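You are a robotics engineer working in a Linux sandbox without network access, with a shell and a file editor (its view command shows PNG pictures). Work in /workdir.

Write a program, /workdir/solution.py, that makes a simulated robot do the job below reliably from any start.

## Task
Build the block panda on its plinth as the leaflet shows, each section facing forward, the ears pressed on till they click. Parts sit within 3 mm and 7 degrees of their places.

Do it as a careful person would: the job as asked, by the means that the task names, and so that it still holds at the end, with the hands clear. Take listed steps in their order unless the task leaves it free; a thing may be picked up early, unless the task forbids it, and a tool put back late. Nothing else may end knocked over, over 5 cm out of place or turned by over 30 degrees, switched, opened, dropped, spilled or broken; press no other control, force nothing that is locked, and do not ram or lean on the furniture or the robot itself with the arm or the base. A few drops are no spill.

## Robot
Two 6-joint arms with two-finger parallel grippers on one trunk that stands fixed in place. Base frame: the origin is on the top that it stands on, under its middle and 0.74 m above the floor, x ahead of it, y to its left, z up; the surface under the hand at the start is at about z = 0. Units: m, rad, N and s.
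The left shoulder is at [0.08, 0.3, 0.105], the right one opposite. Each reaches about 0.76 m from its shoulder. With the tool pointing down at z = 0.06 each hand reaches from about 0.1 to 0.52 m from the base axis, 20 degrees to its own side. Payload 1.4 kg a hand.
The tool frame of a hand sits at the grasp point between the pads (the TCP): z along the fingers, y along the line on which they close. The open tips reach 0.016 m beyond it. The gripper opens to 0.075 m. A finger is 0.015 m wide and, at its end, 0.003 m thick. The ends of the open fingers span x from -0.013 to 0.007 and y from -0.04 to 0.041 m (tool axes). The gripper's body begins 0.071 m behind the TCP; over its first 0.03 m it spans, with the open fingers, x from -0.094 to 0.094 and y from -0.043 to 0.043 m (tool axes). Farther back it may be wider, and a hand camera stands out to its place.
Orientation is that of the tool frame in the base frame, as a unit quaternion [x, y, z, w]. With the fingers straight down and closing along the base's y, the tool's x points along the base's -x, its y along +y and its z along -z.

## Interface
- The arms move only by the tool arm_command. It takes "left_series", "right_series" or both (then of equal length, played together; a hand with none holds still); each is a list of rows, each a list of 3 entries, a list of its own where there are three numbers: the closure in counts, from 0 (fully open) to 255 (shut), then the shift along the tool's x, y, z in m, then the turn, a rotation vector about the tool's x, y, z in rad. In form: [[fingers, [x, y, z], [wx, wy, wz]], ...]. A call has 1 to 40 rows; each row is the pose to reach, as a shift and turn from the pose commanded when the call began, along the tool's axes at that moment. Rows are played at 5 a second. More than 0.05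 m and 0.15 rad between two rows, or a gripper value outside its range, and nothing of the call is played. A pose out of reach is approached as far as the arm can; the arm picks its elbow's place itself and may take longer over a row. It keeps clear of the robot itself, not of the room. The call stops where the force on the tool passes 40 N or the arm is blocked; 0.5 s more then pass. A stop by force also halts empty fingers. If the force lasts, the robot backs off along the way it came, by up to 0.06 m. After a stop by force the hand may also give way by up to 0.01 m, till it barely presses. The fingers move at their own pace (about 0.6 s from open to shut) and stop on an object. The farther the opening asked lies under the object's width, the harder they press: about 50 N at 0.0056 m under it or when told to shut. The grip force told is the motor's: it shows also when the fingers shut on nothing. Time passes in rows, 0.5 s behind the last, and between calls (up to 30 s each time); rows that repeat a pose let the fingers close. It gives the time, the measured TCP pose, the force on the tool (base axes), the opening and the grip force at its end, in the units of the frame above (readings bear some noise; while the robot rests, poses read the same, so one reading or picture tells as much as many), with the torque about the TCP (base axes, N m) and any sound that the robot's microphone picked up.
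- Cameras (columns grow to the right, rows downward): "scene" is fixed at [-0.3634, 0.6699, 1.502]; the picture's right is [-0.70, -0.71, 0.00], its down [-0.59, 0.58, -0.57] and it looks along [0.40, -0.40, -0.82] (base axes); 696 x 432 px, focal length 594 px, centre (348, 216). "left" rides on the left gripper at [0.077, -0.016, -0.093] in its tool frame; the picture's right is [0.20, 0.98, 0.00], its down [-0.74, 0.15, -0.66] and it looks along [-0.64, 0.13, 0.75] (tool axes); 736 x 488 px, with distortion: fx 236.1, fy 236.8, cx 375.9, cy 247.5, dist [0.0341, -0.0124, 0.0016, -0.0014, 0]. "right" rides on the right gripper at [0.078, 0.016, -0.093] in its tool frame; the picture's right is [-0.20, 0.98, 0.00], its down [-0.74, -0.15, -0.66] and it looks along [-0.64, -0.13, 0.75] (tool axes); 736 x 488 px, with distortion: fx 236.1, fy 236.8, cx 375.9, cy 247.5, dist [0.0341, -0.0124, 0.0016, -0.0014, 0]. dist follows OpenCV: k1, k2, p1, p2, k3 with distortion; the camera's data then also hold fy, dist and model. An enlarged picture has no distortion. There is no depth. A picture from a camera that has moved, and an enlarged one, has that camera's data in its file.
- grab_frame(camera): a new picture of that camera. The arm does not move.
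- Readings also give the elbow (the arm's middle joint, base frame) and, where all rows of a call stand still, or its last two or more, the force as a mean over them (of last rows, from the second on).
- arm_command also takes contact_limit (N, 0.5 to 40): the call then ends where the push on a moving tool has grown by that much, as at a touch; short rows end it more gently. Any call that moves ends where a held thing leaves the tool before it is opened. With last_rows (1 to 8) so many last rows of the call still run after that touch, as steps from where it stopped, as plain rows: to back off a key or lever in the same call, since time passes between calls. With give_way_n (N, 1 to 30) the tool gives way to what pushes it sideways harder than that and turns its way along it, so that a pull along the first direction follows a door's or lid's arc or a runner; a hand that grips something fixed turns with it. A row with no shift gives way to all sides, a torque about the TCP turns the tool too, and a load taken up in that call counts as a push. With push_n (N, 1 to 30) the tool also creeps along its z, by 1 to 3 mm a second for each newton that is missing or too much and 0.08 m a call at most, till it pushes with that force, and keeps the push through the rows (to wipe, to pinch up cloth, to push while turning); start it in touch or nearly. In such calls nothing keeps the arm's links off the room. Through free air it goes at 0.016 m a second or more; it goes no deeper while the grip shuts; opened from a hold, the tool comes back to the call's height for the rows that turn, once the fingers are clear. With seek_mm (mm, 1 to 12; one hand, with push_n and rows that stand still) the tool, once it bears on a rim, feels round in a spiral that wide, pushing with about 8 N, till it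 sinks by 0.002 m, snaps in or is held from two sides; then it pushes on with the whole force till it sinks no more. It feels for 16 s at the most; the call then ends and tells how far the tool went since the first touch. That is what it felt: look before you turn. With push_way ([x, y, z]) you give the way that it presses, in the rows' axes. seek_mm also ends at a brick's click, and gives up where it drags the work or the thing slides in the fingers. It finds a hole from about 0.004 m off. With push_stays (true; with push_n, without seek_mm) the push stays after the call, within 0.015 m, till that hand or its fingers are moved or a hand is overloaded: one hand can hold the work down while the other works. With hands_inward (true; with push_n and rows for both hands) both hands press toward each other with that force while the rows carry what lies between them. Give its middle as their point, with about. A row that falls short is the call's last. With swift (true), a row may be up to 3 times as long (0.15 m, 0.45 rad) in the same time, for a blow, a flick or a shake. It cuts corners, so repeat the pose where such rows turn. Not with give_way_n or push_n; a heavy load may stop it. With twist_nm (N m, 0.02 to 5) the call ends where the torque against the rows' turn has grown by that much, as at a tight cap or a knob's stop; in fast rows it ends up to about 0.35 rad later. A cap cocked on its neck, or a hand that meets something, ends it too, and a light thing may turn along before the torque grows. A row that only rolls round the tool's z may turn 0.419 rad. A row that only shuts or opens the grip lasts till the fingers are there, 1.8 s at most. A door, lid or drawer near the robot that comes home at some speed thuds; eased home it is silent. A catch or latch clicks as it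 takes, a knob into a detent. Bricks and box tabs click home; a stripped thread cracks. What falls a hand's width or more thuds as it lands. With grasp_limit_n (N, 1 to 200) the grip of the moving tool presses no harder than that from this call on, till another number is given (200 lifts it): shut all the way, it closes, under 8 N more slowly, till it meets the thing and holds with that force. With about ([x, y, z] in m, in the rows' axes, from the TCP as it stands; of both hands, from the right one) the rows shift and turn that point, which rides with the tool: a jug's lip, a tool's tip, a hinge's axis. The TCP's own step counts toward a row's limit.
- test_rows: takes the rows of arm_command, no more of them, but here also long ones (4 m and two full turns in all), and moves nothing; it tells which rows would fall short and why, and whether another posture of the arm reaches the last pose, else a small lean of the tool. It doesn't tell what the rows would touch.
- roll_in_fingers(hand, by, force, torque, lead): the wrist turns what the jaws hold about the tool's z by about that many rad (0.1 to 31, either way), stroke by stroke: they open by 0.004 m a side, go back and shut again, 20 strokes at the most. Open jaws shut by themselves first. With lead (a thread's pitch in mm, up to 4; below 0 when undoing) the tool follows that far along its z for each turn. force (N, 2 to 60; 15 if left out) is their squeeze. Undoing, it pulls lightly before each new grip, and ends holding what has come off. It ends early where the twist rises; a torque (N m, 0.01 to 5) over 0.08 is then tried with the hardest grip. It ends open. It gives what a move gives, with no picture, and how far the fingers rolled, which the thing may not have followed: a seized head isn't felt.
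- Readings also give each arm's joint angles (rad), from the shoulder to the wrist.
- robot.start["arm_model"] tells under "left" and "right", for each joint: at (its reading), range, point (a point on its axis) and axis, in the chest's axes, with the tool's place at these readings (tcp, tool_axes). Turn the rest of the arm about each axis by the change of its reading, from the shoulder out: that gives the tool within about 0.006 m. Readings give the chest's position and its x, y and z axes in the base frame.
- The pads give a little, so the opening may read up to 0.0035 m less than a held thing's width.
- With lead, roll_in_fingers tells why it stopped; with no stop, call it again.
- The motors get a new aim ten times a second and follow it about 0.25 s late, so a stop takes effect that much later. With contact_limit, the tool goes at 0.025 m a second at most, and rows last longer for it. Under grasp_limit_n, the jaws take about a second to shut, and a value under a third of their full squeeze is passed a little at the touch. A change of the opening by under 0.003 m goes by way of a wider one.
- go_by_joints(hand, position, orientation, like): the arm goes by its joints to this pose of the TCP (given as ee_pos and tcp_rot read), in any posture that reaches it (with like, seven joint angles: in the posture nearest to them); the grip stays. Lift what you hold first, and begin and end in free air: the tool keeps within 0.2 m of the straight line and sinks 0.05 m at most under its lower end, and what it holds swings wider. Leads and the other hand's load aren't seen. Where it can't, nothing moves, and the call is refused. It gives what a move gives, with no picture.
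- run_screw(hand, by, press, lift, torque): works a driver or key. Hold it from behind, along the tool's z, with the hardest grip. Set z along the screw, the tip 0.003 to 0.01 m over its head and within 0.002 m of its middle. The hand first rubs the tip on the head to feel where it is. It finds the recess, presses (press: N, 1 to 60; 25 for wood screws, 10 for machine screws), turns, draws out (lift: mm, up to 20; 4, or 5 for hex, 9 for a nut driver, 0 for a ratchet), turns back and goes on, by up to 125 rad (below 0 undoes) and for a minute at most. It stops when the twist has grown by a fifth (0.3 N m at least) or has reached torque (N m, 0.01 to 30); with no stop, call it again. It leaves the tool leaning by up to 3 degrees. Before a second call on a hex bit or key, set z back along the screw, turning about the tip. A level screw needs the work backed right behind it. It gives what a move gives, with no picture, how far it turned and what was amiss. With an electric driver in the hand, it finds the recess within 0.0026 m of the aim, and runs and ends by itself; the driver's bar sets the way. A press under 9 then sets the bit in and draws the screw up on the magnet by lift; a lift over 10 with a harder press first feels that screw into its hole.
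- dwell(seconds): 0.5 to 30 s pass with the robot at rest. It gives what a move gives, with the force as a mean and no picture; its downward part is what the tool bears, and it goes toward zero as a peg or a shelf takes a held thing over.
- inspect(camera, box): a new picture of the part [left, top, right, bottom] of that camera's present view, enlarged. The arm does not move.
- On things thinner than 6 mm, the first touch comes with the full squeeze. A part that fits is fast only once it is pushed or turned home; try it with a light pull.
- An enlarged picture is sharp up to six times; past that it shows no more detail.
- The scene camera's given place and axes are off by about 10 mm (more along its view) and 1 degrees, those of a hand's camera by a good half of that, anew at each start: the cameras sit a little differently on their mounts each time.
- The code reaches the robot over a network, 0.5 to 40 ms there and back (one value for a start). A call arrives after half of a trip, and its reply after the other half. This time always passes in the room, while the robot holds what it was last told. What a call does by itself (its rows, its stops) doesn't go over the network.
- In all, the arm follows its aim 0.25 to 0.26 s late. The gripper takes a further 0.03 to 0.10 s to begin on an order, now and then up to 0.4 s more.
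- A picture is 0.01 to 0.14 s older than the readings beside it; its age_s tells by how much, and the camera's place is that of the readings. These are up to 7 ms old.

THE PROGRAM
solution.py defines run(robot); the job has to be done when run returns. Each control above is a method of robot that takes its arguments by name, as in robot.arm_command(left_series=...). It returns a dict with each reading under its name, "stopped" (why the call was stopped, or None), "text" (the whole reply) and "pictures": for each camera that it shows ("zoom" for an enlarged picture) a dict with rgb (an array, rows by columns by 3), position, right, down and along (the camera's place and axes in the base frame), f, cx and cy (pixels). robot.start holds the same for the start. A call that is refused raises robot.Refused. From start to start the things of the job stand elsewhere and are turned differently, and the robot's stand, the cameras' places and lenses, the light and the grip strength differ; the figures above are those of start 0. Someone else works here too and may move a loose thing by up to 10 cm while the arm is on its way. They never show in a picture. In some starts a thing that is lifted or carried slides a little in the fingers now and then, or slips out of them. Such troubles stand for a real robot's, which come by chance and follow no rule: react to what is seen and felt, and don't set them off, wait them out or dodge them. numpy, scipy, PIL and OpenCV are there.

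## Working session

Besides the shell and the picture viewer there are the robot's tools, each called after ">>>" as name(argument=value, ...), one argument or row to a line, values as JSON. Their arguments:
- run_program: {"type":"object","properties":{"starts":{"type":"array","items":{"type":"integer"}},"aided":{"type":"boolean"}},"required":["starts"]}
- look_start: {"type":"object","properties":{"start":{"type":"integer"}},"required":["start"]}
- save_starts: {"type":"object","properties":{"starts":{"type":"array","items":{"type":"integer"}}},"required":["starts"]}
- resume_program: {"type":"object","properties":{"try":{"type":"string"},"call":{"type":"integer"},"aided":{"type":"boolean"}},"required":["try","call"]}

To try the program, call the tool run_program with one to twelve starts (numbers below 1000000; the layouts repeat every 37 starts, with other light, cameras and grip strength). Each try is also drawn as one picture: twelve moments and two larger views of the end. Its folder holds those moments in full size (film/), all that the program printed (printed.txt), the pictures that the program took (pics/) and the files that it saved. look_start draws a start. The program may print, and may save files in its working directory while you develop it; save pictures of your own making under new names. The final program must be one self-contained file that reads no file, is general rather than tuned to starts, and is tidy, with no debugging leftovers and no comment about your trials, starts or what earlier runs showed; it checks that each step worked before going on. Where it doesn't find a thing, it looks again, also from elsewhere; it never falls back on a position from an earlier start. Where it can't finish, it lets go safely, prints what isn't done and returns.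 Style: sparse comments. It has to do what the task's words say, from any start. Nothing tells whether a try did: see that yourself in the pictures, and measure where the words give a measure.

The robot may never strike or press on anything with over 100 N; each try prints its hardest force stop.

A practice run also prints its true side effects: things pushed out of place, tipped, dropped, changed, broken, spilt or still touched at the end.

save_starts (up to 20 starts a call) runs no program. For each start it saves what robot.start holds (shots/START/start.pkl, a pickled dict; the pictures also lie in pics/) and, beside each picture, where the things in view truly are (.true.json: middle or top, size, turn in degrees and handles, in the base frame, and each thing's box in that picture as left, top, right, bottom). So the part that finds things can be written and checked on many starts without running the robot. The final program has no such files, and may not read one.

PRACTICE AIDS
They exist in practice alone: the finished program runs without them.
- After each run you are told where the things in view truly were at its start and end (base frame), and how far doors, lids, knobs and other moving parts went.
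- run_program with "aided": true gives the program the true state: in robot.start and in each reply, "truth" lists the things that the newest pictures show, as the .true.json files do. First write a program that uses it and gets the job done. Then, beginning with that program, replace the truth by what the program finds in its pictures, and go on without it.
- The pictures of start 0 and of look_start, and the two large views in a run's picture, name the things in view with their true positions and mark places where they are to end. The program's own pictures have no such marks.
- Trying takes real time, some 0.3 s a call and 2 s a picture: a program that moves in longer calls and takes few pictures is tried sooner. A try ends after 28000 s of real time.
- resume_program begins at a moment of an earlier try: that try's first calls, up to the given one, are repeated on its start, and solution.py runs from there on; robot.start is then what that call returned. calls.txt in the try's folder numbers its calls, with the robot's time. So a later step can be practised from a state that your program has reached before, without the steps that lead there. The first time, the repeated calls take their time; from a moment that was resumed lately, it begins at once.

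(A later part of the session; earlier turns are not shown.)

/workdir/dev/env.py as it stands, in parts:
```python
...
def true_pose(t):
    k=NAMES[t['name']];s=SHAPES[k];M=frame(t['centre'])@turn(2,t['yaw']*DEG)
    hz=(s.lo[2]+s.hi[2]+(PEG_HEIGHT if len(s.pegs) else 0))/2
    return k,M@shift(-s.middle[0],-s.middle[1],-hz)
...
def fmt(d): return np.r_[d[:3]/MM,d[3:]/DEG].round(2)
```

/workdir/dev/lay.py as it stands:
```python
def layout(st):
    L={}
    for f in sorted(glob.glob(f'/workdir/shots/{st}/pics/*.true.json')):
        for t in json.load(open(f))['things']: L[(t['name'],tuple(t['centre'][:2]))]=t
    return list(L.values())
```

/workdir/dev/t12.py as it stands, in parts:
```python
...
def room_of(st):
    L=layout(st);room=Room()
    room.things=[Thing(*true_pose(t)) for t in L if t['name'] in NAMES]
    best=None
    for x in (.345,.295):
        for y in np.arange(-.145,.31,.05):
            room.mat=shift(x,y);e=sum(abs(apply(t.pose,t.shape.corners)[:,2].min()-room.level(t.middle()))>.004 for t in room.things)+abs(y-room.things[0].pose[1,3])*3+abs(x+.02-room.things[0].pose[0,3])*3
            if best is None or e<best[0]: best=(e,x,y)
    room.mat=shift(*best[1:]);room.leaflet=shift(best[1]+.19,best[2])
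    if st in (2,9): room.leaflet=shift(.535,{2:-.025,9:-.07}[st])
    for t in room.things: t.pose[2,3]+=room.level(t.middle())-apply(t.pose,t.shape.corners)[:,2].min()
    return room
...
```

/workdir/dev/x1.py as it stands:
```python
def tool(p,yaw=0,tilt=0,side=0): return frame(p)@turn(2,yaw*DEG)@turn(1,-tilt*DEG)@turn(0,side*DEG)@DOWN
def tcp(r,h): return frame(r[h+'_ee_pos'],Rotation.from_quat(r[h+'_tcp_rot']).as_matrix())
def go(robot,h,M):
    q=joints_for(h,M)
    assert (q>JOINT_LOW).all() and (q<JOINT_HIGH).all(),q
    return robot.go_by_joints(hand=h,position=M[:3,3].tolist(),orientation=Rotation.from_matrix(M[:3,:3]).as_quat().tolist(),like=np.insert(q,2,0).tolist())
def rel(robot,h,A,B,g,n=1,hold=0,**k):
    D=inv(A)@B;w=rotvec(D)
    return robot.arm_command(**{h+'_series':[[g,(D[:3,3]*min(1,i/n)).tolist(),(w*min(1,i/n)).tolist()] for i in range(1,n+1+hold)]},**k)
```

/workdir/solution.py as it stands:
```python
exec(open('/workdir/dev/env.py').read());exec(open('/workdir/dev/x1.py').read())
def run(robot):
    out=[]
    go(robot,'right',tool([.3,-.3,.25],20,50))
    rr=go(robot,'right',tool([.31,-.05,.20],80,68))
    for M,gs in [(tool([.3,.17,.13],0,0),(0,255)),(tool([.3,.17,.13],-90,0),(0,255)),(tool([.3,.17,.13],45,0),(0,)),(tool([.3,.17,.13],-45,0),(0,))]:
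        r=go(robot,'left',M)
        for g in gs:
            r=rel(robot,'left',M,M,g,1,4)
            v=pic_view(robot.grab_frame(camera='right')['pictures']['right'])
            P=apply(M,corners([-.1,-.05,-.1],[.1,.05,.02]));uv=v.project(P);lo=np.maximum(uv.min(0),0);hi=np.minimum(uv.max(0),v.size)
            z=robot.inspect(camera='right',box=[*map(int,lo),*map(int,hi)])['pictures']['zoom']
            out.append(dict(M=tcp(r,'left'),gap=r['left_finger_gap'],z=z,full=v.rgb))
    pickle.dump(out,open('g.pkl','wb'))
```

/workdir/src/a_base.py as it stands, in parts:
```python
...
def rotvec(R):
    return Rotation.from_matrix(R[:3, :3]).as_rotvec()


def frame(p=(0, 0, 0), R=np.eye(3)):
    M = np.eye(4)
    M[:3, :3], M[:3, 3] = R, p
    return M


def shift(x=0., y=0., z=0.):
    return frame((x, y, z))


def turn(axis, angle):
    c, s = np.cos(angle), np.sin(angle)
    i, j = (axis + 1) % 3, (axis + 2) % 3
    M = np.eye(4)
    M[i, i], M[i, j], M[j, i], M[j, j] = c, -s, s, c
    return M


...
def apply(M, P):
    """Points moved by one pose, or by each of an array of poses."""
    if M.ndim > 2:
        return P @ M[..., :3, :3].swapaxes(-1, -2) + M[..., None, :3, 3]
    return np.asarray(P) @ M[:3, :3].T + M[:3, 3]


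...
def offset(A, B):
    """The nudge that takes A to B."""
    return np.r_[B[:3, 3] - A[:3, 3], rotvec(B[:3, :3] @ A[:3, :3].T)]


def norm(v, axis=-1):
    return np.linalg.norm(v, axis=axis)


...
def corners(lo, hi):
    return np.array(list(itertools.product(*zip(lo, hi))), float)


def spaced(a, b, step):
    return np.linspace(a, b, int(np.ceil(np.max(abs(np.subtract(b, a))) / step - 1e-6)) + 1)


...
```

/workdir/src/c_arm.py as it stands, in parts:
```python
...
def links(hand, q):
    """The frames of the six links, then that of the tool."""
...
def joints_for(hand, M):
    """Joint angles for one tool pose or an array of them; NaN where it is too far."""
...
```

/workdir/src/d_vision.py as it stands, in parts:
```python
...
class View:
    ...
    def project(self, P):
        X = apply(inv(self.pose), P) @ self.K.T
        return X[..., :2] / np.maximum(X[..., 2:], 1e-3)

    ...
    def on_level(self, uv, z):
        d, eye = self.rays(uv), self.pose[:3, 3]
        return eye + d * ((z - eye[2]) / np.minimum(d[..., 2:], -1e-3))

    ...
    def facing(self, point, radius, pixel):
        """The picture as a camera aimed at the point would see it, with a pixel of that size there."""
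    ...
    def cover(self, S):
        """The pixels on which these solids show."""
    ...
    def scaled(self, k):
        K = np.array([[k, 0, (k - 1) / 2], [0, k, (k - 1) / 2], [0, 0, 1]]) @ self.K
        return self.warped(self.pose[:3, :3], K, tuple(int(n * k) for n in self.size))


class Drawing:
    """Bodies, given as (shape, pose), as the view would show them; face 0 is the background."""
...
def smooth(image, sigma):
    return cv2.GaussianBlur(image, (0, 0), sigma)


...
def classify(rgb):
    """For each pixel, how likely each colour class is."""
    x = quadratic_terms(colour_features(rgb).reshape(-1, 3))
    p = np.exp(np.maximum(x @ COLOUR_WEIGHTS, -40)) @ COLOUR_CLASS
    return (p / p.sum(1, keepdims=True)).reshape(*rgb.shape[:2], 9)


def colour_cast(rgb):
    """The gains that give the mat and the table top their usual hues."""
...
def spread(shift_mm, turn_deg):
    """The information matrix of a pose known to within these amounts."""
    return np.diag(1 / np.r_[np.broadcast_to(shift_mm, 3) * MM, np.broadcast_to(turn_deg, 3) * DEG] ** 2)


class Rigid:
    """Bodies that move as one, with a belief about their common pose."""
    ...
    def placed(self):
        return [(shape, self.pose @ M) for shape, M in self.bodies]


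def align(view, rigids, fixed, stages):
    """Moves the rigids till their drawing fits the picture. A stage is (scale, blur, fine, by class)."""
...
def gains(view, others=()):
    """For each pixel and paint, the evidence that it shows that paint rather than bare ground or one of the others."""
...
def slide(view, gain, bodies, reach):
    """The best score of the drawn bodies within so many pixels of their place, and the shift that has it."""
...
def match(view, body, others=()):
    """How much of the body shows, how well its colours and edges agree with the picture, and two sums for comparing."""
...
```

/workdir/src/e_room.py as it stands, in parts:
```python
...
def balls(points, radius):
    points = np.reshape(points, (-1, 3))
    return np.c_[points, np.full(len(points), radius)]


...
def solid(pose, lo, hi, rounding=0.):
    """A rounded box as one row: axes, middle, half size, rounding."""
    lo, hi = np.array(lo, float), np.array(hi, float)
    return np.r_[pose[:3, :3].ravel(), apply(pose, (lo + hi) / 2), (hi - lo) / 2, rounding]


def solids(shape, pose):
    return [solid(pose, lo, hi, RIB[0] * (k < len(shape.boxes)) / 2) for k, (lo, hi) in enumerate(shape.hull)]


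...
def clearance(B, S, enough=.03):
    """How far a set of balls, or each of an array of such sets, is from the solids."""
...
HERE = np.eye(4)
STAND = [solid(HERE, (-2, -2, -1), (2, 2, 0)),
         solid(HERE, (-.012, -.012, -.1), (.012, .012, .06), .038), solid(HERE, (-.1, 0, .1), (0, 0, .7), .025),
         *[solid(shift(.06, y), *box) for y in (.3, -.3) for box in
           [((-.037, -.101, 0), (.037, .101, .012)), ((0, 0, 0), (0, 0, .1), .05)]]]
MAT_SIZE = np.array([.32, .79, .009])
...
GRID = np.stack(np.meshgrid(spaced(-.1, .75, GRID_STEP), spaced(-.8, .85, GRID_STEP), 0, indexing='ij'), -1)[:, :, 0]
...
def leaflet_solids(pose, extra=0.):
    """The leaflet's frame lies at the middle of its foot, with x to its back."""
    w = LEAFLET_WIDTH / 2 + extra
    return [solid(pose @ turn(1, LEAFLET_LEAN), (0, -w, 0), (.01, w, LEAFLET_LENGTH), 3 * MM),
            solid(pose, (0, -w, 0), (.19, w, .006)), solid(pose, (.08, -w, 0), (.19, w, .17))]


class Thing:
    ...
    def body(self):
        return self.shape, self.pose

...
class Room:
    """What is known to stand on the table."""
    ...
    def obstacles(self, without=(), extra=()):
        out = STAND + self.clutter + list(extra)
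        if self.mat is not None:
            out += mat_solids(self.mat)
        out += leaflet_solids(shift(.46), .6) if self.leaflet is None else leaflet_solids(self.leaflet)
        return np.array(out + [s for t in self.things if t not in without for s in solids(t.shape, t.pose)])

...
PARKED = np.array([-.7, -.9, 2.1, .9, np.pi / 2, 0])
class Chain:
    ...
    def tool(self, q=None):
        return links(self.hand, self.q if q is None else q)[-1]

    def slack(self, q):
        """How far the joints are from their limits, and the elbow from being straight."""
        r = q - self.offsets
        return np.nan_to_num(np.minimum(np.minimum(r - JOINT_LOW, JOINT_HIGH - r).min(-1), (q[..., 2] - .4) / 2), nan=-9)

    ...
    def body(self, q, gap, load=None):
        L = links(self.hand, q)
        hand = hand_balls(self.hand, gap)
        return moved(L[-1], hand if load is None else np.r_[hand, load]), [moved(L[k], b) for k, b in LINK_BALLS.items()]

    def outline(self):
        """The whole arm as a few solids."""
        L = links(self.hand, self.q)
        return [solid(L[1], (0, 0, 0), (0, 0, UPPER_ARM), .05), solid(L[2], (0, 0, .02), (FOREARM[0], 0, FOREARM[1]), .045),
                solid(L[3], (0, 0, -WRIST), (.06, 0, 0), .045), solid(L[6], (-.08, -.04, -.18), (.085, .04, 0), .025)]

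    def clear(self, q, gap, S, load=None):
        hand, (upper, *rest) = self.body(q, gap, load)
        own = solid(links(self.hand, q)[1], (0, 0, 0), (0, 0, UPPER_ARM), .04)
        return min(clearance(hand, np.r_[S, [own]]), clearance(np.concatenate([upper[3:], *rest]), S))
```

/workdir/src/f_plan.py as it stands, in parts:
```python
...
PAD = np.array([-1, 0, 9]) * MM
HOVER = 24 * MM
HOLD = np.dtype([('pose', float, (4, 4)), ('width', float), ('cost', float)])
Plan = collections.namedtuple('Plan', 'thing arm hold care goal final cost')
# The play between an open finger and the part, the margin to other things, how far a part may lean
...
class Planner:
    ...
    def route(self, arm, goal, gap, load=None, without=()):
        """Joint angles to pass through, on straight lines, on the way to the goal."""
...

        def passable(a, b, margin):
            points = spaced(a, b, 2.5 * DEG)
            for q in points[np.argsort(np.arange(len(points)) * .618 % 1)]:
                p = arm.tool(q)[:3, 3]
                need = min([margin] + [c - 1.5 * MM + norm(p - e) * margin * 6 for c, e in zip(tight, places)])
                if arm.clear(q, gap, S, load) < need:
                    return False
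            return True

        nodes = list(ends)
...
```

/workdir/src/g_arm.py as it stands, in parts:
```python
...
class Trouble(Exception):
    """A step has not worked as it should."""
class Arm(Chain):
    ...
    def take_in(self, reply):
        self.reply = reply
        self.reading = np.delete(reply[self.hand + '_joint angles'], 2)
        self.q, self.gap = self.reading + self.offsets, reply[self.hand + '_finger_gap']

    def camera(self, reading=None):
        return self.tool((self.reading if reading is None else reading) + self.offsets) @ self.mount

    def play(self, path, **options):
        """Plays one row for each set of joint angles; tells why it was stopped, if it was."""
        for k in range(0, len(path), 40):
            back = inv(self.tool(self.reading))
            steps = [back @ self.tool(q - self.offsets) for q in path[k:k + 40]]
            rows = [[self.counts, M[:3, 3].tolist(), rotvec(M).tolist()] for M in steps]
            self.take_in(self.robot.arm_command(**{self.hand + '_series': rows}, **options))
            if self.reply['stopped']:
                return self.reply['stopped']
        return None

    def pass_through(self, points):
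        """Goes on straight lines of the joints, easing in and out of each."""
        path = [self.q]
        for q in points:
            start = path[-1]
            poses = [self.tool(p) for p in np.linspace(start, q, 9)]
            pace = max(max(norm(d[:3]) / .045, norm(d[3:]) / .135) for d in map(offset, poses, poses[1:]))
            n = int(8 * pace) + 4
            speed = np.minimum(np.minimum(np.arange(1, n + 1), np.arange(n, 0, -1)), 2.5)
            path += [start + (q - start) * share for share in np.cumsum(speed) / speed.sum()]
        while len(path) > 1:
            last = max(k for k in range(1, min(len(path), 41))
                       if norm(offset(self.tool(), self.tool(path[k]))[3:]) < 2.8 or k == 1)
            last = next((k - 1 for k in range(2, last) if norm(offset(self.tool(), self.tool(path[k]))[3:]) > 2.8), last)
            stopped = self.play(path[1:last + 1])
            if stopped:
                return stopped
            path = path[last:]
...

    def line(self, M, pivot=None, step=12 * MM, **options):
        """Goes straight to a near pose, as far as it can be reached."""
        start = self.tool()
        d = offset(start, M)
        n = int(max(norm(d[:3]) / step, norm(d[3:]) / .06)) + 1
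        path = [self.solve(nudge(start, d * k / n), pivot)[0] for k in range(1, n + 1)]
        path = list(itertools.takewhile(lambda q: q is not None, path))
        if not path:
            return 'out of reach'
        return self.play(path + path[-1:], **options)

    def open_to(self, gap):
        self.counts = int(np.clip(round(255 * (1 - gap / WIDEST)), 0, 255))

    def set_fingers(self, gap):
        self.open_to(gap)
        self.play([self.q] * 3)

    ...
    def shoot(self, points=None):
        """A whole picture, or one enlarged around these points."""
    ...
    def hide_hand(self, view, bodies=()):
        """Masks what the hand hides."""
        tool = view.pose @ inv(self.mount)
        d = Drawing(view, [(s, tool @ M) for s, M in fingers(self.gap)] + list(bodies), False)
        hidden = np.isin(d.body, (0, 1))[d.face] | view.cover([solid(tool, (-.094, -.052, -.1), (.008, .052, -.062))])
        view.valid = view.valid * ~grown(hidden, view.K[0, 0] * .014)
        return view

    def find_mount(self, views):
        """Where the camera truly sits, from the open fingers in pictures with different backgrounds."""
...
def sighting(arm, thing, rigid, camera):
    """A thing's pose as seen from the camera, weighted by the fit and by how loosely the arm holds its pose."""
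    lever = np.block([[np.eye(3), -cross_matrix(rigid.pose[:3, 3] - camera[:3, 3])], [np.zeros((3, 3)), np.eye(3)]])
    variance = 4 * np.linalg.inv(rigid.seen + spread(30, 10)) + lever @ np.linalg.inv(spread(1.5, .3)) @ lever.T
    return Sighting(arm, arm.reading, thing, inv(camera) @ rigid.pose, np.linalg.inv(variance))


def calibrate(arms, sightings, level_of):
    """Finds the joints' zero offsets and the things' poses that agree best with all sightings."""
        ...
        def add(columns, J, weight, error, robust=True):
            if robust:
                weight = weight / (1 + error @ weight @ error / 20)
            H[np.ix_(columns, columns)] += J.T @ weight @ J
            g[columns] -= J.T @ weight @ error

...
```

View /workdir/start0/pics/000_scene.png

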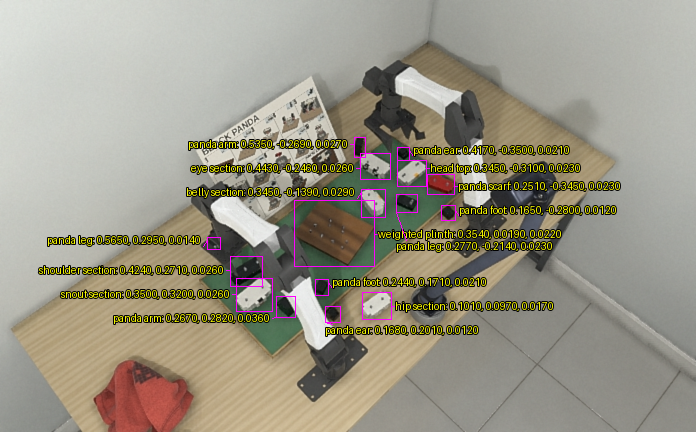

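View /workdir/start0/pics/000_left.png

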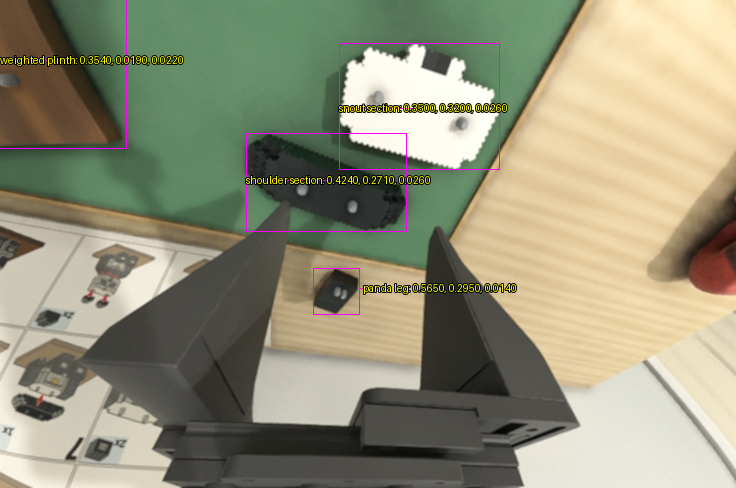

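```bash
cd /workdir; python - <<'E'
import re
s=open('src/g_arm.py').read()
a=s.index("    def play(self");b=s.index("    def line(self")
s=s[:a]+'''    def play(self, path, **options):
        """Plays one row for each set of joint angles; tells why it was stopped, if it was."""
        while len(path):
            back = inv(self.tool(self.reading))
            steps = [back @ self.tool(q - self.offsets) for q in path[:40]]
            rows = [[self.counts, M[:3, 3].tolist(), rotvec(M).tolist()] for M in steps]
            rows = list(itertools.takewhile(lambda row: norm(row[2]) < 2.8, rows))
            self.take_in(self.robot.arm_command(**{self.hand + '_series': rows}, **options))
            if self.reply['stopped']:
                return self.reply['stopped']
            path = path[len(rows):]
            if len(path):
                path = self.eased(path[:1])[:-1] + path
        return None

    def eased(self, points):
        """Rows along straight lines of the joints, easing in and out of each."""
        path = [self.q]
        for q in points:
            start = path[-1]
            poses = [self.tool(p) for p in np.linspace(start, q, 9)]
            pace = max(max(norm(d[:3]) / .045, norm(d[3:]) / .135) for d in map(offset, poses, poses[1:]))
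            n = int(8 * pace) + 3
            speed = np.minimum(np.minimum(np.arange(1, n + 1), np.arange(n, 0, -1)), 2)
            path += [start + (q - start) * share for share in np.cumsum(speed) / speed.sum()]
        return path[1:]

'''+s[b:]
open('src/g_arm.py','w').write(s)

s=open('src/f_plan.py').read()
s=s.replace('''        def passable(a, b, margin):
            points = spaced(a, b, 2.5 * DEG)
            for q in points[np.argsort(np.arange(len(points)) * .618 % 1)]:
                p = arm.tool(q)[:3, 3]
                need = min([margin] + [c - 1.5 * MM + norm(p - e) * margin * 6 for c, e in zip(tight, places)])
                if arm.clear(q, gap, S, load) < need:
                    return False
''','''        def passable(a, b, margin):
            points = spaced(a, b, 2.5 * DEG)
            for q in points[np.argsort(np.arange(len(points)) * .618 % 1)]:
                p = arm.tool(q)[:3, 3]
                need = min([margin] + [c - 1.5 * MM + norm(p - e) * margin * 6 for c, e in zip(tight, places)])
                height = min([HEADROOM] + [e[2] + (norm((p - e)[:2]) - .02) * margin * 150 for e in places])
                if p[2] < height or arm.clear(q, gap, S, load) < need:
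                    return False
''').replace("HOVER = 24 * MM\n","HOVER = 24 * MM\nHEADROOM = .12\n")
open('src/f_plan.py','w').write(s)
E
sed -i 's/room=Room()/room=Room();room.floor[:]=1/' dev/t12.py
python dev/t12.py 1 0 2 5 9
cat > src/h_sight.py <<'E'
# ---------------------------------------------------------------- finding things

KIT = collections.Counter(s.kind for s in STEPS)
KINDS_OF = {WHITE: ('hip', 'belly', 'snout', 'eyes', 'head'), BLACK: ('arm', 'leg', 'foot', 'shoulder', 'ear'),
            RED: ('scarf',), BROWN: ('plinth',)}
TIPPED = [turn(0, np.pi / 2), turn(0, -np.pi / 2), turn(1, np.pi / 2), turn(1, -np.pi / 2), turn(0, np.pi)]
TABLE = np.array([[-.085, -.8], [.72, .85]])
PIXEL = .35 * MM
CELLS = GRID[2::4, 2::4].reshape(-1, 3)
Guess = collections.namedtuple('Guess', 'score kind rigid match')


def lying(shape, way):
    """The pose of a part turned that way, resting on the ground with its middle over the origin."""
    M = way @ frame(-shape.middle)
    return shift(z=-apply(M, shape.corners)[:, 2].min()) @ M


def around(point, radius):
    return point + radius * AROUND


def slid(view, gain, shape, pose, reach):
    """The score and pose of the part where it fits best, moved level by so much at most."""
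    middle = apply(pose, shape.middle)
    pixels = reach * view.K[0, 0] / norm(middle - view.pose[:3, 3])
    score, uv = slide(view, gain, [(shape, pose)], int(pixels) + 1)
    return score, frame(view.on_level(view.project(middle) + uv, middle[2]) - middle) @ pose


def alike(a, b):
    """Whether two guesses mean the same."""
    D = inv(a.rigid.pose) @ b.rigid.pose
    ways = [D, D @ HALF_TURN] if a.kind in SYMMETRIC else [D]
    return a.kind == b.kind and any(norm(rotvec(W)) < 25 * DEG for W in ways)


def guesses(view, point, reach, kinds, ways, level, others, belief):
    """What lies at that point and how, the likeliest first."""
    small = view.scaled(.25)
    gain, trials = gains(small, others), []
    for kind, way in itertools.product(kinds, ways):
        shape = SHAPES[kind]
        rest = shift(z=level) @ lying(shape, way)
        spot = view.on_level(view.project(point), apply(rest, shape.middle)[2]) * [1, 1, 0]
        yaws = np.arange(0, 180 if kind in SYMMETRIC else 360, 12) * DEG
        ring = [slid(small, gain, shape, frame(spot) @ turn(2, yaw) @ rest, reach) for yaw in yaws]
        trials += [(score, kind, pose) for k, (score, pose) in enumerate(ring)
                   if score > 0 and score >= max(ring[(k + n) % len(ring)][0] for n in (-2, -1, 1, 2))]
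    trials.sort(key=lambda t: -t[0])
    out = []
    for score, kind, pose in trials[:10]:
        if score > .8 * trials[0][0]:
            rigid = Rigid(pose, [(SHAPES[kind], HERE)], belief)
            align(view, [rigid], others, COARSE + MIDDLE)
            m = match(view.scaled(.5), rigid.placed()[0], others)
            out.append(Guess(m.gain - m.misfit, kind, rigid, m))
    return sorted(out, key=lambda g: -g.score)


def outline_fit(frames, poses, inside, outside, evidence):
    """The pose at which the evidence is high at the points inside and low at those outside."""
    points, signs = np.r_[inside, outside], np.r_[np.ones(len(inside)) / len(inside), -np.ones(len(outside)) / len(outside)]
    score = 0
    for view in frames:
        field = cv2.copyMakeBorder(evidence(classify(view.rgb)) * view.valid, 1, 1, 1, 1, cv2.BORDER_CONSTANT)
        u, v = np.moveaxis(np.clip(view.project(apply(poses, points)) + 1.5, 0, np.add(view.size, 1)).astype(int), -1, 0)
        score = score + field[v, u] @ signs
    return poses[np.argmax(score)]


def viewpoints(arm, rng):
    """Joint angles from which the camera looks down on the table, with the hand well above it."""
    n = 12000
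    pan, radius, z = rng.uniform([[-2.4], [.1], [.125]], [[2.4], [.52], [.27]], (3, n))
    M = np.tile(HERE, (n, 1, 1))
    M[:, :3, 3] = np.c_[.06 + radius * np.cos(pan), .3 * SIDE[arm.hand] + radius * np.sin(pan), z]
    angles = np.c_[pan + rng.uniform(-1.9, 1.9, n), rng.uniform(-.75, .45, n), rng.uniform(-.5, .5, n)]
    M[:, :3, :3] = Rotation.from_euler('ZYX', angles).as_matrix() @ DOWN[:3, :3]
    Q = joints_for(arm.hand, M)
    return Q[(arm.slack(Q) > 10 * DEG) & (M[:, 0, 3] > -.03) & (abs(M[:, 1, 3]) < .72)][:2000]


class Sight:
    """Looks around with the hand cameras and keeps the room up to date."""

    def __init__(self, room, arms, planner):
        self.room, self.arms, self.planner = room, arms, planner
        self.sightings, self.learning = [], True
        self.pool = {arm: viewpoints(arm, planner.rng) for arm in arms}
        self.wanted = np.ones(len(CELLS))

    def travel(self, arm, goal, load=None, without=()):
        """Takes the arm there; unless it is going to its rest, the other arm does so first."""
        if goal is not PARKED and abs(arm.other.q - PARKED).max() > .2:
            self.travel(arm.other, PARKED)
        points = self.planner.route(arm, goal, max(arm.gap, arm.opening()), load, without)
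        if points is None:
            raise Trouble(f'the {arm.hand} arm finds no free way')
        if arm.play(arm.eased(points)):
            raise Trouble(f'the {arm.hand} arm was stopped on its way')

    def quality(self, arm, Q, points):
        """How well each of the points shows from each of these postures; and the directions to the camera."""
        cameras = np.array([arm.tool(q) @ arm.mount for q in Q], np.float32)
        back = cameras[:, None, :3, 3] - np.float32(points)
        X = -back @ cameras[:, :3, :3]
        distance = norm(X)
        x, y = (X[..., k] / np.maximum(X[..., 2], 1e-3) for k in (0, 1))
        inside = (abs(x) < 1.1) & (y > -.8) & (y < -.3)
        back /= distance[..., None]
        return inside * np.clip((.45 - distance) / .15, 0, 1) * np.clip((back[..., 2] - .5) / .15, 0, 1), back

    def visit(self, worth, arms=None, points=()):
        """Goes to the posture of most worth that is free and has these points in open view; tells which arm went."""
        options = []
        for arm in arms or self.arms:
            Q = self.pool[arm]
            value = worth(arm, Q) / (1 + .05 * norm(Q - arm.q) + .25 * (abs(arm.other.q - PARKED).max() > .2))
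            options += [(v, arm, k) for k, v in enumerate(value) if v > 0]
        S = self.room.obstacles()
        for _, arm, k in sorted(options, key=lambda o: -o[0])[:300]:
            q = self.pool[arm][k]
            eye = (arm.tool(q) @ arm.mount)[:3, 3]
            lines = [balls(p + np.outer(np.linspace(.2, 1, 20), eye - p), 0) for p in points]
            if arm.clear(q, WIDEST, np.r_[S, arm.other.outline(PARKED)]) > .029 and all(clearance(B, S) > .004 for B in lines):
                self.pool[arm] = self.pool[arm][norm(self.pool[arm] - q) > .25]
                arm.open_to(WIDEST)
                self.travel(arm, q)
                return arm
        return None

    def look_at(self, points, facing=None, arms=None):
        """Brings a camera to where it sees all these points, if need be from before or behind along that axis."""
        def worth(arm, Q):
            quality, back = self.quality(arm, Q, points)
            square = 1 if facing is None else np.minimum(abs(back[:, 0] @ facing), .65) ** 2
            return quality.min(1) * square * self.planner.rng.uniform(.8, 1, len(Q))
        return self.visit(worth, arms, points[:1])

    def picture(self, arm, points=None, held=()):
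        """A picture with the robot's own parts and the leaflet masked."""
        view = arm.hide_hand(arm.shoot(points), held)
        S = STAND[1:] + arm.other.outline() + arm.outline()[:2]
        if self.room.leaflet is not None:
            S += leaflet_solids(self.room.leaflet)[:1]
        view.valid = view.valid * ~view.cover(np.array(S) + np.eye(16)[15] * 2 * MM)
        return view

    def neighbours(self, view, without=()):
        """The known bodies that may show in the view."""
        def shows(t):
            distance = norm(t.middle() - view.pose[:3, 3])
            reach = 1.5 * (t.shape.radius + PEG_HEIGHT) * view.K[0, 0] / distance
            return (abs(view.project(t.middle()) - np.divide(view.size, 2)) < np.divide(view.size, 2) + reach).all()
        return [t.body() for t in self.room.things if t not in without and shows(t)]

    def level_of(self, thing):
        """How high an upright thing's base should be, and the doubt about that in mm."""
        if self.room.mat is None:
            return MAT_SIZE[2] - thing.shape.lo[2], 3
        levels = [self.room.level(p) for p in apply(thing.pose, corners(thing.shape.lo - .008, thing.shape.hi + .008))]
        return np.mean(levels) - thing.shape.lo[2], .7 if np.ptp(levels) == 0 else 6

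    def learn(self, arm, thing, rigid, camera):
        thing.pose = rigid.pose
        if self.learning:
            self.sightings.append(sighting(arm, thing, rigid, camera))

    def settle(self, view=None, arm=None):
        if self.learning:
            self.sightings = [s for s in self.sightings if s.thing in self.room.things]
            calibrate(self.arms, self.sightings, self.level_of)
        if view:
            view.pose = arm.camera()

    def blobs(self, view):
        """Patches of the parts' colours that nothing known explains: point, radius, colour, and whether they show whole."""
        p = classify(smooth(view.rgb, .7))
        pixels = np.moveaxis(np.indices(view.valid.shape)[::-1], 0, -1)
        ground = view.on_level(pixels, .015)
        size = norm(ground - view.pose[:3, 3]) / view.K[0, 0]
        usable = (view.valid > .9) & ((ground[..., :2] > TABLE[0]) & (ground[..., :2] < TABLE[1])).all(2)
        drawn = Drawing(view, self.neighbours(view), False).face > 0
        free = usable & (cv2.distanceTransform(np.uint8(~drawn), cv2.DIST_L2, 3) * size > 4 * MM) & (size < 2.2 * MM)
        inside = cv2.distanceTransform(np.uint8(np.pad(view.valid > .9, 1)), cv2.DIST_L2, 3)[1:-1, 1:-1] * size
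        out = []
        for colour in KINDS_OF:
            evidence = p[..., colour] + p[..., GREY] / 2 * (colour <= BLACK)
            depth = cv2.distanceTransform(np.uint8((smooth(evidence, 1.5) > .5) & free), cv2.DIST_L2, 3) * size
            count, label = cv2.connectedComponents(np.uint8(depth > 3.5 * MM))
            for k in (label == n for n in range(1, count)):
                if depth[k].max() > 7 * MM:
                    points = ground[k]
                    centre = points[np.argmin(norm(points - points.mean(0)) - depth[k])]
                    out.append((centre, norm(points - centre).max() + 4 * MM, colour, (inside[k] > 8 * MM).mean() > .9, k.sum()))
        return [b[:4] for b in sorted(out, key=lambda b: -b[4])]

    def identify(self, arm, point, radius, kinds, without=(), belief=spread([15, 15, 3], [2, 2, 15])):
        """Enlarges the spot and tells what lies there, with its lead over the next best guess."""
        largest = max(SHAPES[k].radius for k in kinds)
        radius = min(radius, largest) + .03
        zoom = self.picture(arm, around(point, radius))
        view = zoom.facing(point, radius, PIXEL * max(1, radius / .1))
        others, level = self.neighbours(view, without), self.room.level(point)
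        found = guesses(view, point, radius / 2, kinds, [HERE], level, others, belief)
        if not found:
            return None, 0
        best = found[0]
        align(view, [best.rigid], others, FINE)
        lead = min([best.score - g.score for g in found if not alike(g, best)], default=np.inf)
        return (best if best.match.seen > .75 and best.match.colour > .85 else None), lead

    def find_plinth(self, arm, view):
        """Finds the plinth with no trust in the arm's own geometry."""
        patch = next((b for b in self.blobs(view) if b[2] == BROWN and b[1] > .07), None)
        if patch is None:
            return False
        best, lead = self.identify(arm, patch[0], 1, ['plinth'], belief=spread(30, [6, 6, 15]))
        if not best:
            return False
        self.learn(arm, self.room.plinth, best.rigid, arm.camera())
        return True

    def get_bearings(self):
        """Finds the cameras' mounts, the plinth, the arms' zero offsets, the mat and the leaflet."""
        room = self.room
        room.plinth, frames = Thing('plinth', shift(.35, .05, .025)), []
        room.plinth.step = 0
        room.clutter.append(solid(HERE, (-1, -1, 0), (1, 1, .07)))
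        for arm in self.arms:
            views = [arm.shoot()]
            arm.gains = colour_cast(views[0].rgb)
            tips, found = [], 0
            for _ in range(10):
                middle = room.plinth.middle()
                spot = middle + [0, .12 * SIDE[arm.hand], 0] if not self.sightings else middle
                if not self.look_at(np.r_[[spot], around(spot, .045)], arms=[arm]):
                    break
                if len(tips) < 3:
                    tips.append(arm.shoot(apply(arm.tool(), corners((-.03, -.055, -.03), (.02, .055, .03)))))
                    if len(tips) == 3:
                        arm.find_mount(tips)
                frames.append((arm, arm.reading, self.picture(arm)))
                found += self.find_plinth(arm, frames[-1][2])
                if self.sightings:
                    calibrate(self.arms, self.sightings, self.level_of)
                if found >= 3:
                    break
            if not found:
                raise Trouble('the plinth is not to be seen')
        room.things.append(room.plinth)
        for arm, reading, view in frames:
            view.pose = arm.camera(reading)
        return [view for *_, view in frames]
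E
python - <<'E'
s=open('/workdir/src/g_arm.py').read()
s=s.replace('''    def set_fingers(self''','''    def opening(self):
        return WIDEST * (1 - self.counts / 255)

    def set_fingers(self''')
open('/workdir/src/g_arm.py','w').write(s)
s=open('/workdir/src/e_room.py').read()
s=s.replace('''    def outline(self):
        """The whole arm as a few solids."""
        L = links(self.hand, self.q)''','''    def outline(self, q=None):
        """The whole arm as a few solids."""
        L = links(self.hand, self.q if q is None else q)''')
open('/workdir/src/e_room.py','w').write(s)
E
cat > dev/x2.py <<'E'
exec(open('/workdir/dev/lay.py').read())
import re,traceback
LOG=[]
def start_no(): return int(re.search(r'start(\d+)',os.getcwd()).group(1))
def wrap(cls,name,after):
    f=getattr(cls,name) if cls else globals()[name]
    def g(*a,**k):
        t=time.time();r=f(*a,**k);after(r,time.time()-t,*a,**k);return r
    if cls: setattr(cls,name,g)
    else: globals()[name]=g
def pack(v): return (np.clip(v.rgb,0,255).astype(np.uint8),v.K,v.pose.copy(),v.valid>.5)
def on_guess(r,dt,view,*a): 
    LOG.append(('guess',pack(view),a[:5],[(k,M) for s,M in a[5] for k in SHAPES if SHAPES[k] is s],a[6],[(g.score,g.kind,g.rigid.pose,tuple(g.match)) for g in r]))
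    print(' guess %.1fs'%dt,[(g.kind,round(g.score),np.round(g.match[:3],2).tolist()) for g in r[:2]])
wrap(None,'guesses',on_guess)
wrap(Sight,'picture',lambda r,dt,s,arm,points=None,*a,**k: points is None and LOG.append(('frame',pack(r),arm.hand,arm.reading)))
wrap(Arm,'find_mount',lambda r,dt,arm,views: LOG.append(('mount',[pack(v) for v in views],arm.mount,arm.gap)))
wrap(Sight,'travel',lambda r,dt,s,arm,q,*a,**k: print(' travel %.1fs'%dt,arm.hand,arm.tool()[:3,3].round(2),fmt(offset(arm.tool(q),arm.tool())).round(1)))
def run(robot):
    arms=[Arm(robot,h) for h in HANDS];room=Room()
    for a,b in zip(arms,arms[::-1]): a.other=b
    S=Sight(room,arms,Planner(room,arms))
    try:
        frames=S.get_bearings()
        T=[true_pose(t)[1] for t in layout(start_no()%37) if 'plinth' in t['name']][0]
        print('plinth',fmt(offset(T,room.plinth.pose)),[(a.offsets/DEG).round(1) for a in arms])
        for s in S.sightings: print(s.arm.hand,fmt(offset(room.plinth.pose,s.arm.camera(s.reading)@s.relative)))
        LOG.append(('frames',[pack(v) for v in frames]))
    except Exception: traceback.print_exc(file=sys.stdout)
    pickle.dump(LOG,open('log.pkl','wb'))
E
echo "exec(open('/workdir/dev/env.py').read());exec(open('/workdir/dev/x2.py').read())" > solution.py; rm dev/fits.pkl m[0-9]*.png; python -c "exec(open('solution.py').read())"
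```

```text
 0 l33 r32 r23 l33 r33 l23l13 l43 r32r33 l22 r22 l23 r22r23 r22 r22 l33 17.0
 2 l23 l33 l23 r33 r43 l33 l13 r33 l22 r33 l33l33 **r23r32 r22 l33 r33 14.6
 5 r33 r33 r13 r33 r33 r32 **r22r23 none l22 r32 r32 r13 r13 r33 l23r33 13.4
 9 r33 **r13r13 l33 r33 l33 **r53r33 r33 r33 l22 r32 l22 r23 r23 l42 r33 14.2
```

>>> run_program(
  starts=[0],
)

```text
start 0: the program ran to its end; ended at 0 s after 1 calls; force stops 0; side effects: none; picture: runs/009_start0/film.png
truly, at the start (base frame, m): weighted plinth middle [0.354, 0.019, 0.022], turned 14.0 degrees; hip section middle [0.101, 0.097, 0.017], turned -96.0 degrees; belly section middle [0.345, -0.139, 0.029], turned -12.0 degrees; panda arm middle [0.267, 0.282, 0.036], turned 93.0 degrees; panda leg middle [0.565, 0.295, 0.014], turned -108.0 degrees; panda foot middle [0.244, 0.171, 0.021], turned 111.0 degrees; panda arm middle [0.535, -0.269, 0.027], turned 33.0 degrees; panda leg middle [0.277, -0.214, 0.023], turned -73.0 degrees; panda foot middle [0.165, -0.28, 0.012], turned -6.0 degrees; shoulder section middle [0.424, 0.271, 0.026], turned 83.0 degrees; panda scarf middle [0.251, -0.345, 0.023], turned 21.0 degrees; snout section middle [0.35, 0.32, 0.026], turned -90.0 degrees; eye section middle [0.443, -0.246, 0.026], turned -173.0 degrees; head top middle [0.345, -0.31, 0.023], turned -90.0 degrees; panda ear middle [0.168, 0.201, 0.012], turned -175.0 degrees; panda ear middle [0.417, -0.35, 0.021], turned 179.0 degrees
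truly, at the end (base frame, m): weighted plinth middle [0.354, 0.019, 0.022], turned 14.0 degrees; hip section middle [0.101, 0.097, 0.017], turned -96.0 degrees; belly section middle [0.345, -0.139, 0.029], turned -12.0 degrees; panda arm middle [0.267, 0.282, 0.036], turned 93.0 degrees; panda leg middle [0.565, 0.295, 0.014], turned -108.0 degrees; panda foot middle [0.244, 0.171, 0.021], turned 111.0 degrees; panda arm middle [0.535, -0.269, 0.027], turned 33.0 degrees; panda leg middle [0.277, -0.214, 0.023], turned -73.0 degrees; panda foot middle [0.165, -0.28, 0.012], turned -6.0 degrees; shoulder section middle [0.424, 0.271, 0.026], turned 83.0 degrees; panda scarf middle [0.251, -0.345, 0.023], turned 21.0 degrees; snout section middle [0.35, 0.32, 0.026], turned -90.0 degrees; eye section middle [0.443, -0.246, 0.026], turned -173.0 degrees; head top middle [0.345, -0.31, 0.023], turned -90.0 degrees; panda ear middle [0.168, 0.201, 0.012], turned -175.0 degrees; panda ear middle [0.417, -0.35, 0.021], turned 179.0 degrees
Traceback (most recent call last):
  File "<string>", line 24, in run
  File "/workdir/src/h_sight.py", line 251, in get_bearings
    raise Trouble('the plinth is not to be seen')
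<run_path>.Trouble: the plinth is not to be seen
```

```bash
cd /workdir; sed -i '/room.clutter.append(solid(HERE, (-1, -1, 0)/d' src/h_sight.py; python - <<'E'
exec(open('solution.py').read())
class R: start=pickle.load(open('shots/0/start.pkl','rb'))
arms=[Arm(R,h) for h in HANDS];room=Room()
for a,b in zip(arms,arms[::-1]): a.other=b
S=Sight(room,arms,Planner(room,arms))
for a in arms:
    Q=S.pool[a];t=time.time();q,_=S.quality(a,Q,CELLS);print(len(Q),time.time()-t,(q>0).sum(1).mean())
    for p in [(.35,.05,.02),(.35,.2,.02),(.6,.3,0),(0,0.1,0),(-.05,.2,0),(.6,-.3,0),(.3,.7,0)]:
        print(p,(S.quality(a,Q,around(np.array(p),.045))[0].min(1)>.3).sum(),end='; ')
E
```

```text
1967 0.7138235569000244 134.1504829689883
(0.35, 0.05, 0.02) 13; (0.35, 0.2, 0.02) 10; (0.6, 0.3, 0) 7; (0, 0.1, 0) 5; (-0.05, 0.2, 0) 0; (0.6, -0.3, 0) 0; (0.3, 0.7, 0) 12; 1954 0.4780128002166748 131.42323439099283
(0.35, 0.05, 0.02) 9; (0.35, 0.2, 0.02) 3; (0.6, 0.3, 0) 0; (0, 0.1, 0) 10; (-0.05, 0.2, 0) 2; (0.6, -0.3, 0) 7; (0.3, 0.7, 0) 0; 
```

>>> run_program(
  starts=[0],
)

```text
start 0: the program ran to its end; ended at 0 s after 1 calls; force stops 0; side effects: none; picture: runs/010_start0/film.png
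truly, at the start (base frame, m): weighted plinth middle [0.354, 0.019, 0.022], turned 14.0 degrees; hip section middle [0.101, 0.097, 0.017], turned -96.0 degrees; belly section middle [0.345, -0.139, 0.029], turned -12.0 degrees; panda arm middle [0.267, 0.282, 0.036], turned 93.0 degrees; panda leg middle [0.565, 0.295, 0.014], turned -108.0 degrees; panda foot middle [0.244, 0.171, 0.021], turned 111.0 degrees; panda arm middle [0.535, -0.269, 0.027], turned 33.0 degrees; panda leg middle [0.277, -0.214, 0.023], turned -73.0 degrees; panda foot middle [0.165, -0.28, 0.012], turned -6.0 degrees; shoulder section middle [0.424, 0.271, 0.026], turned 83.0 degrees; panda scarf middle [0.251, -0.345, 0.023], turned 21.0 degrees; snout section middle [0.35, 0.32, 0.026], turned -90.0 degrees; eye section middle [0.443, -0.246, 0.026], turned -173.0 degrees; head top middle [0.345, -0.31, 0.023], turned -90.0 degrees; panda ear middle [0.168, 0.201, 0.012], turned -175.0 degrees; panda ear middle [0.417, -0.35, 0.021], turned 179.0 degrees
truly, at the end (base frame, m): weighted plinth middle [0.354, 0.019, 0.022], turned 14.0 degrees; hip section middle [0.101, 0.097, 0.017], turned -96.0 degrees; belly section middle [0.345, -0.139, 0.029], turned -12.0 degrees; panda arm middle [0.267, 0.282, 0.036], turned 93.0 degrees; panda leg middle [0.565, 0.295, 0.014], turned -108.0 degrees; panda foot middle [0.244, 0.171, 0.021], turned 111.0 degrees; panda arm middle [0.535, -0.269, 0.027], turned 33.0 degrees; panda leg middle [0.277, -0.214, 0.023], turned -73.0 degrees; panda foot middle [0.165, -0.28, 0.012], turned -6.0 degrees; shoulder section middle [0.424, 0.271, 0.026], turned 83.0 degrees; panda scarf middle [0.251, -0.345, 0.023], turned 21.0 degrees; snout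 section middle [0.35, 0.32, 0.026], turned -90.0 degrees; eye section middle [0.443, -0.246, 0.026], turned -173.0 degrees; head top middle [0.345, -0.31, 0.023], turned -90.0 degrees; panda ear middle [0.168, 0.201, 0.012], turned -175.0 degrees; panda ear middle [0.417, -0.35, 0.021], turned 179.0 degrees
Traceback (most recent call last):
  File "<string>", line 24, in run
  File "/workdir/src/h_sight.py", line 250, in get_bearings
    raise Trouble('the plinth is not to be seen')
<run_path>.Trouble: the plinth is not to be seen
```

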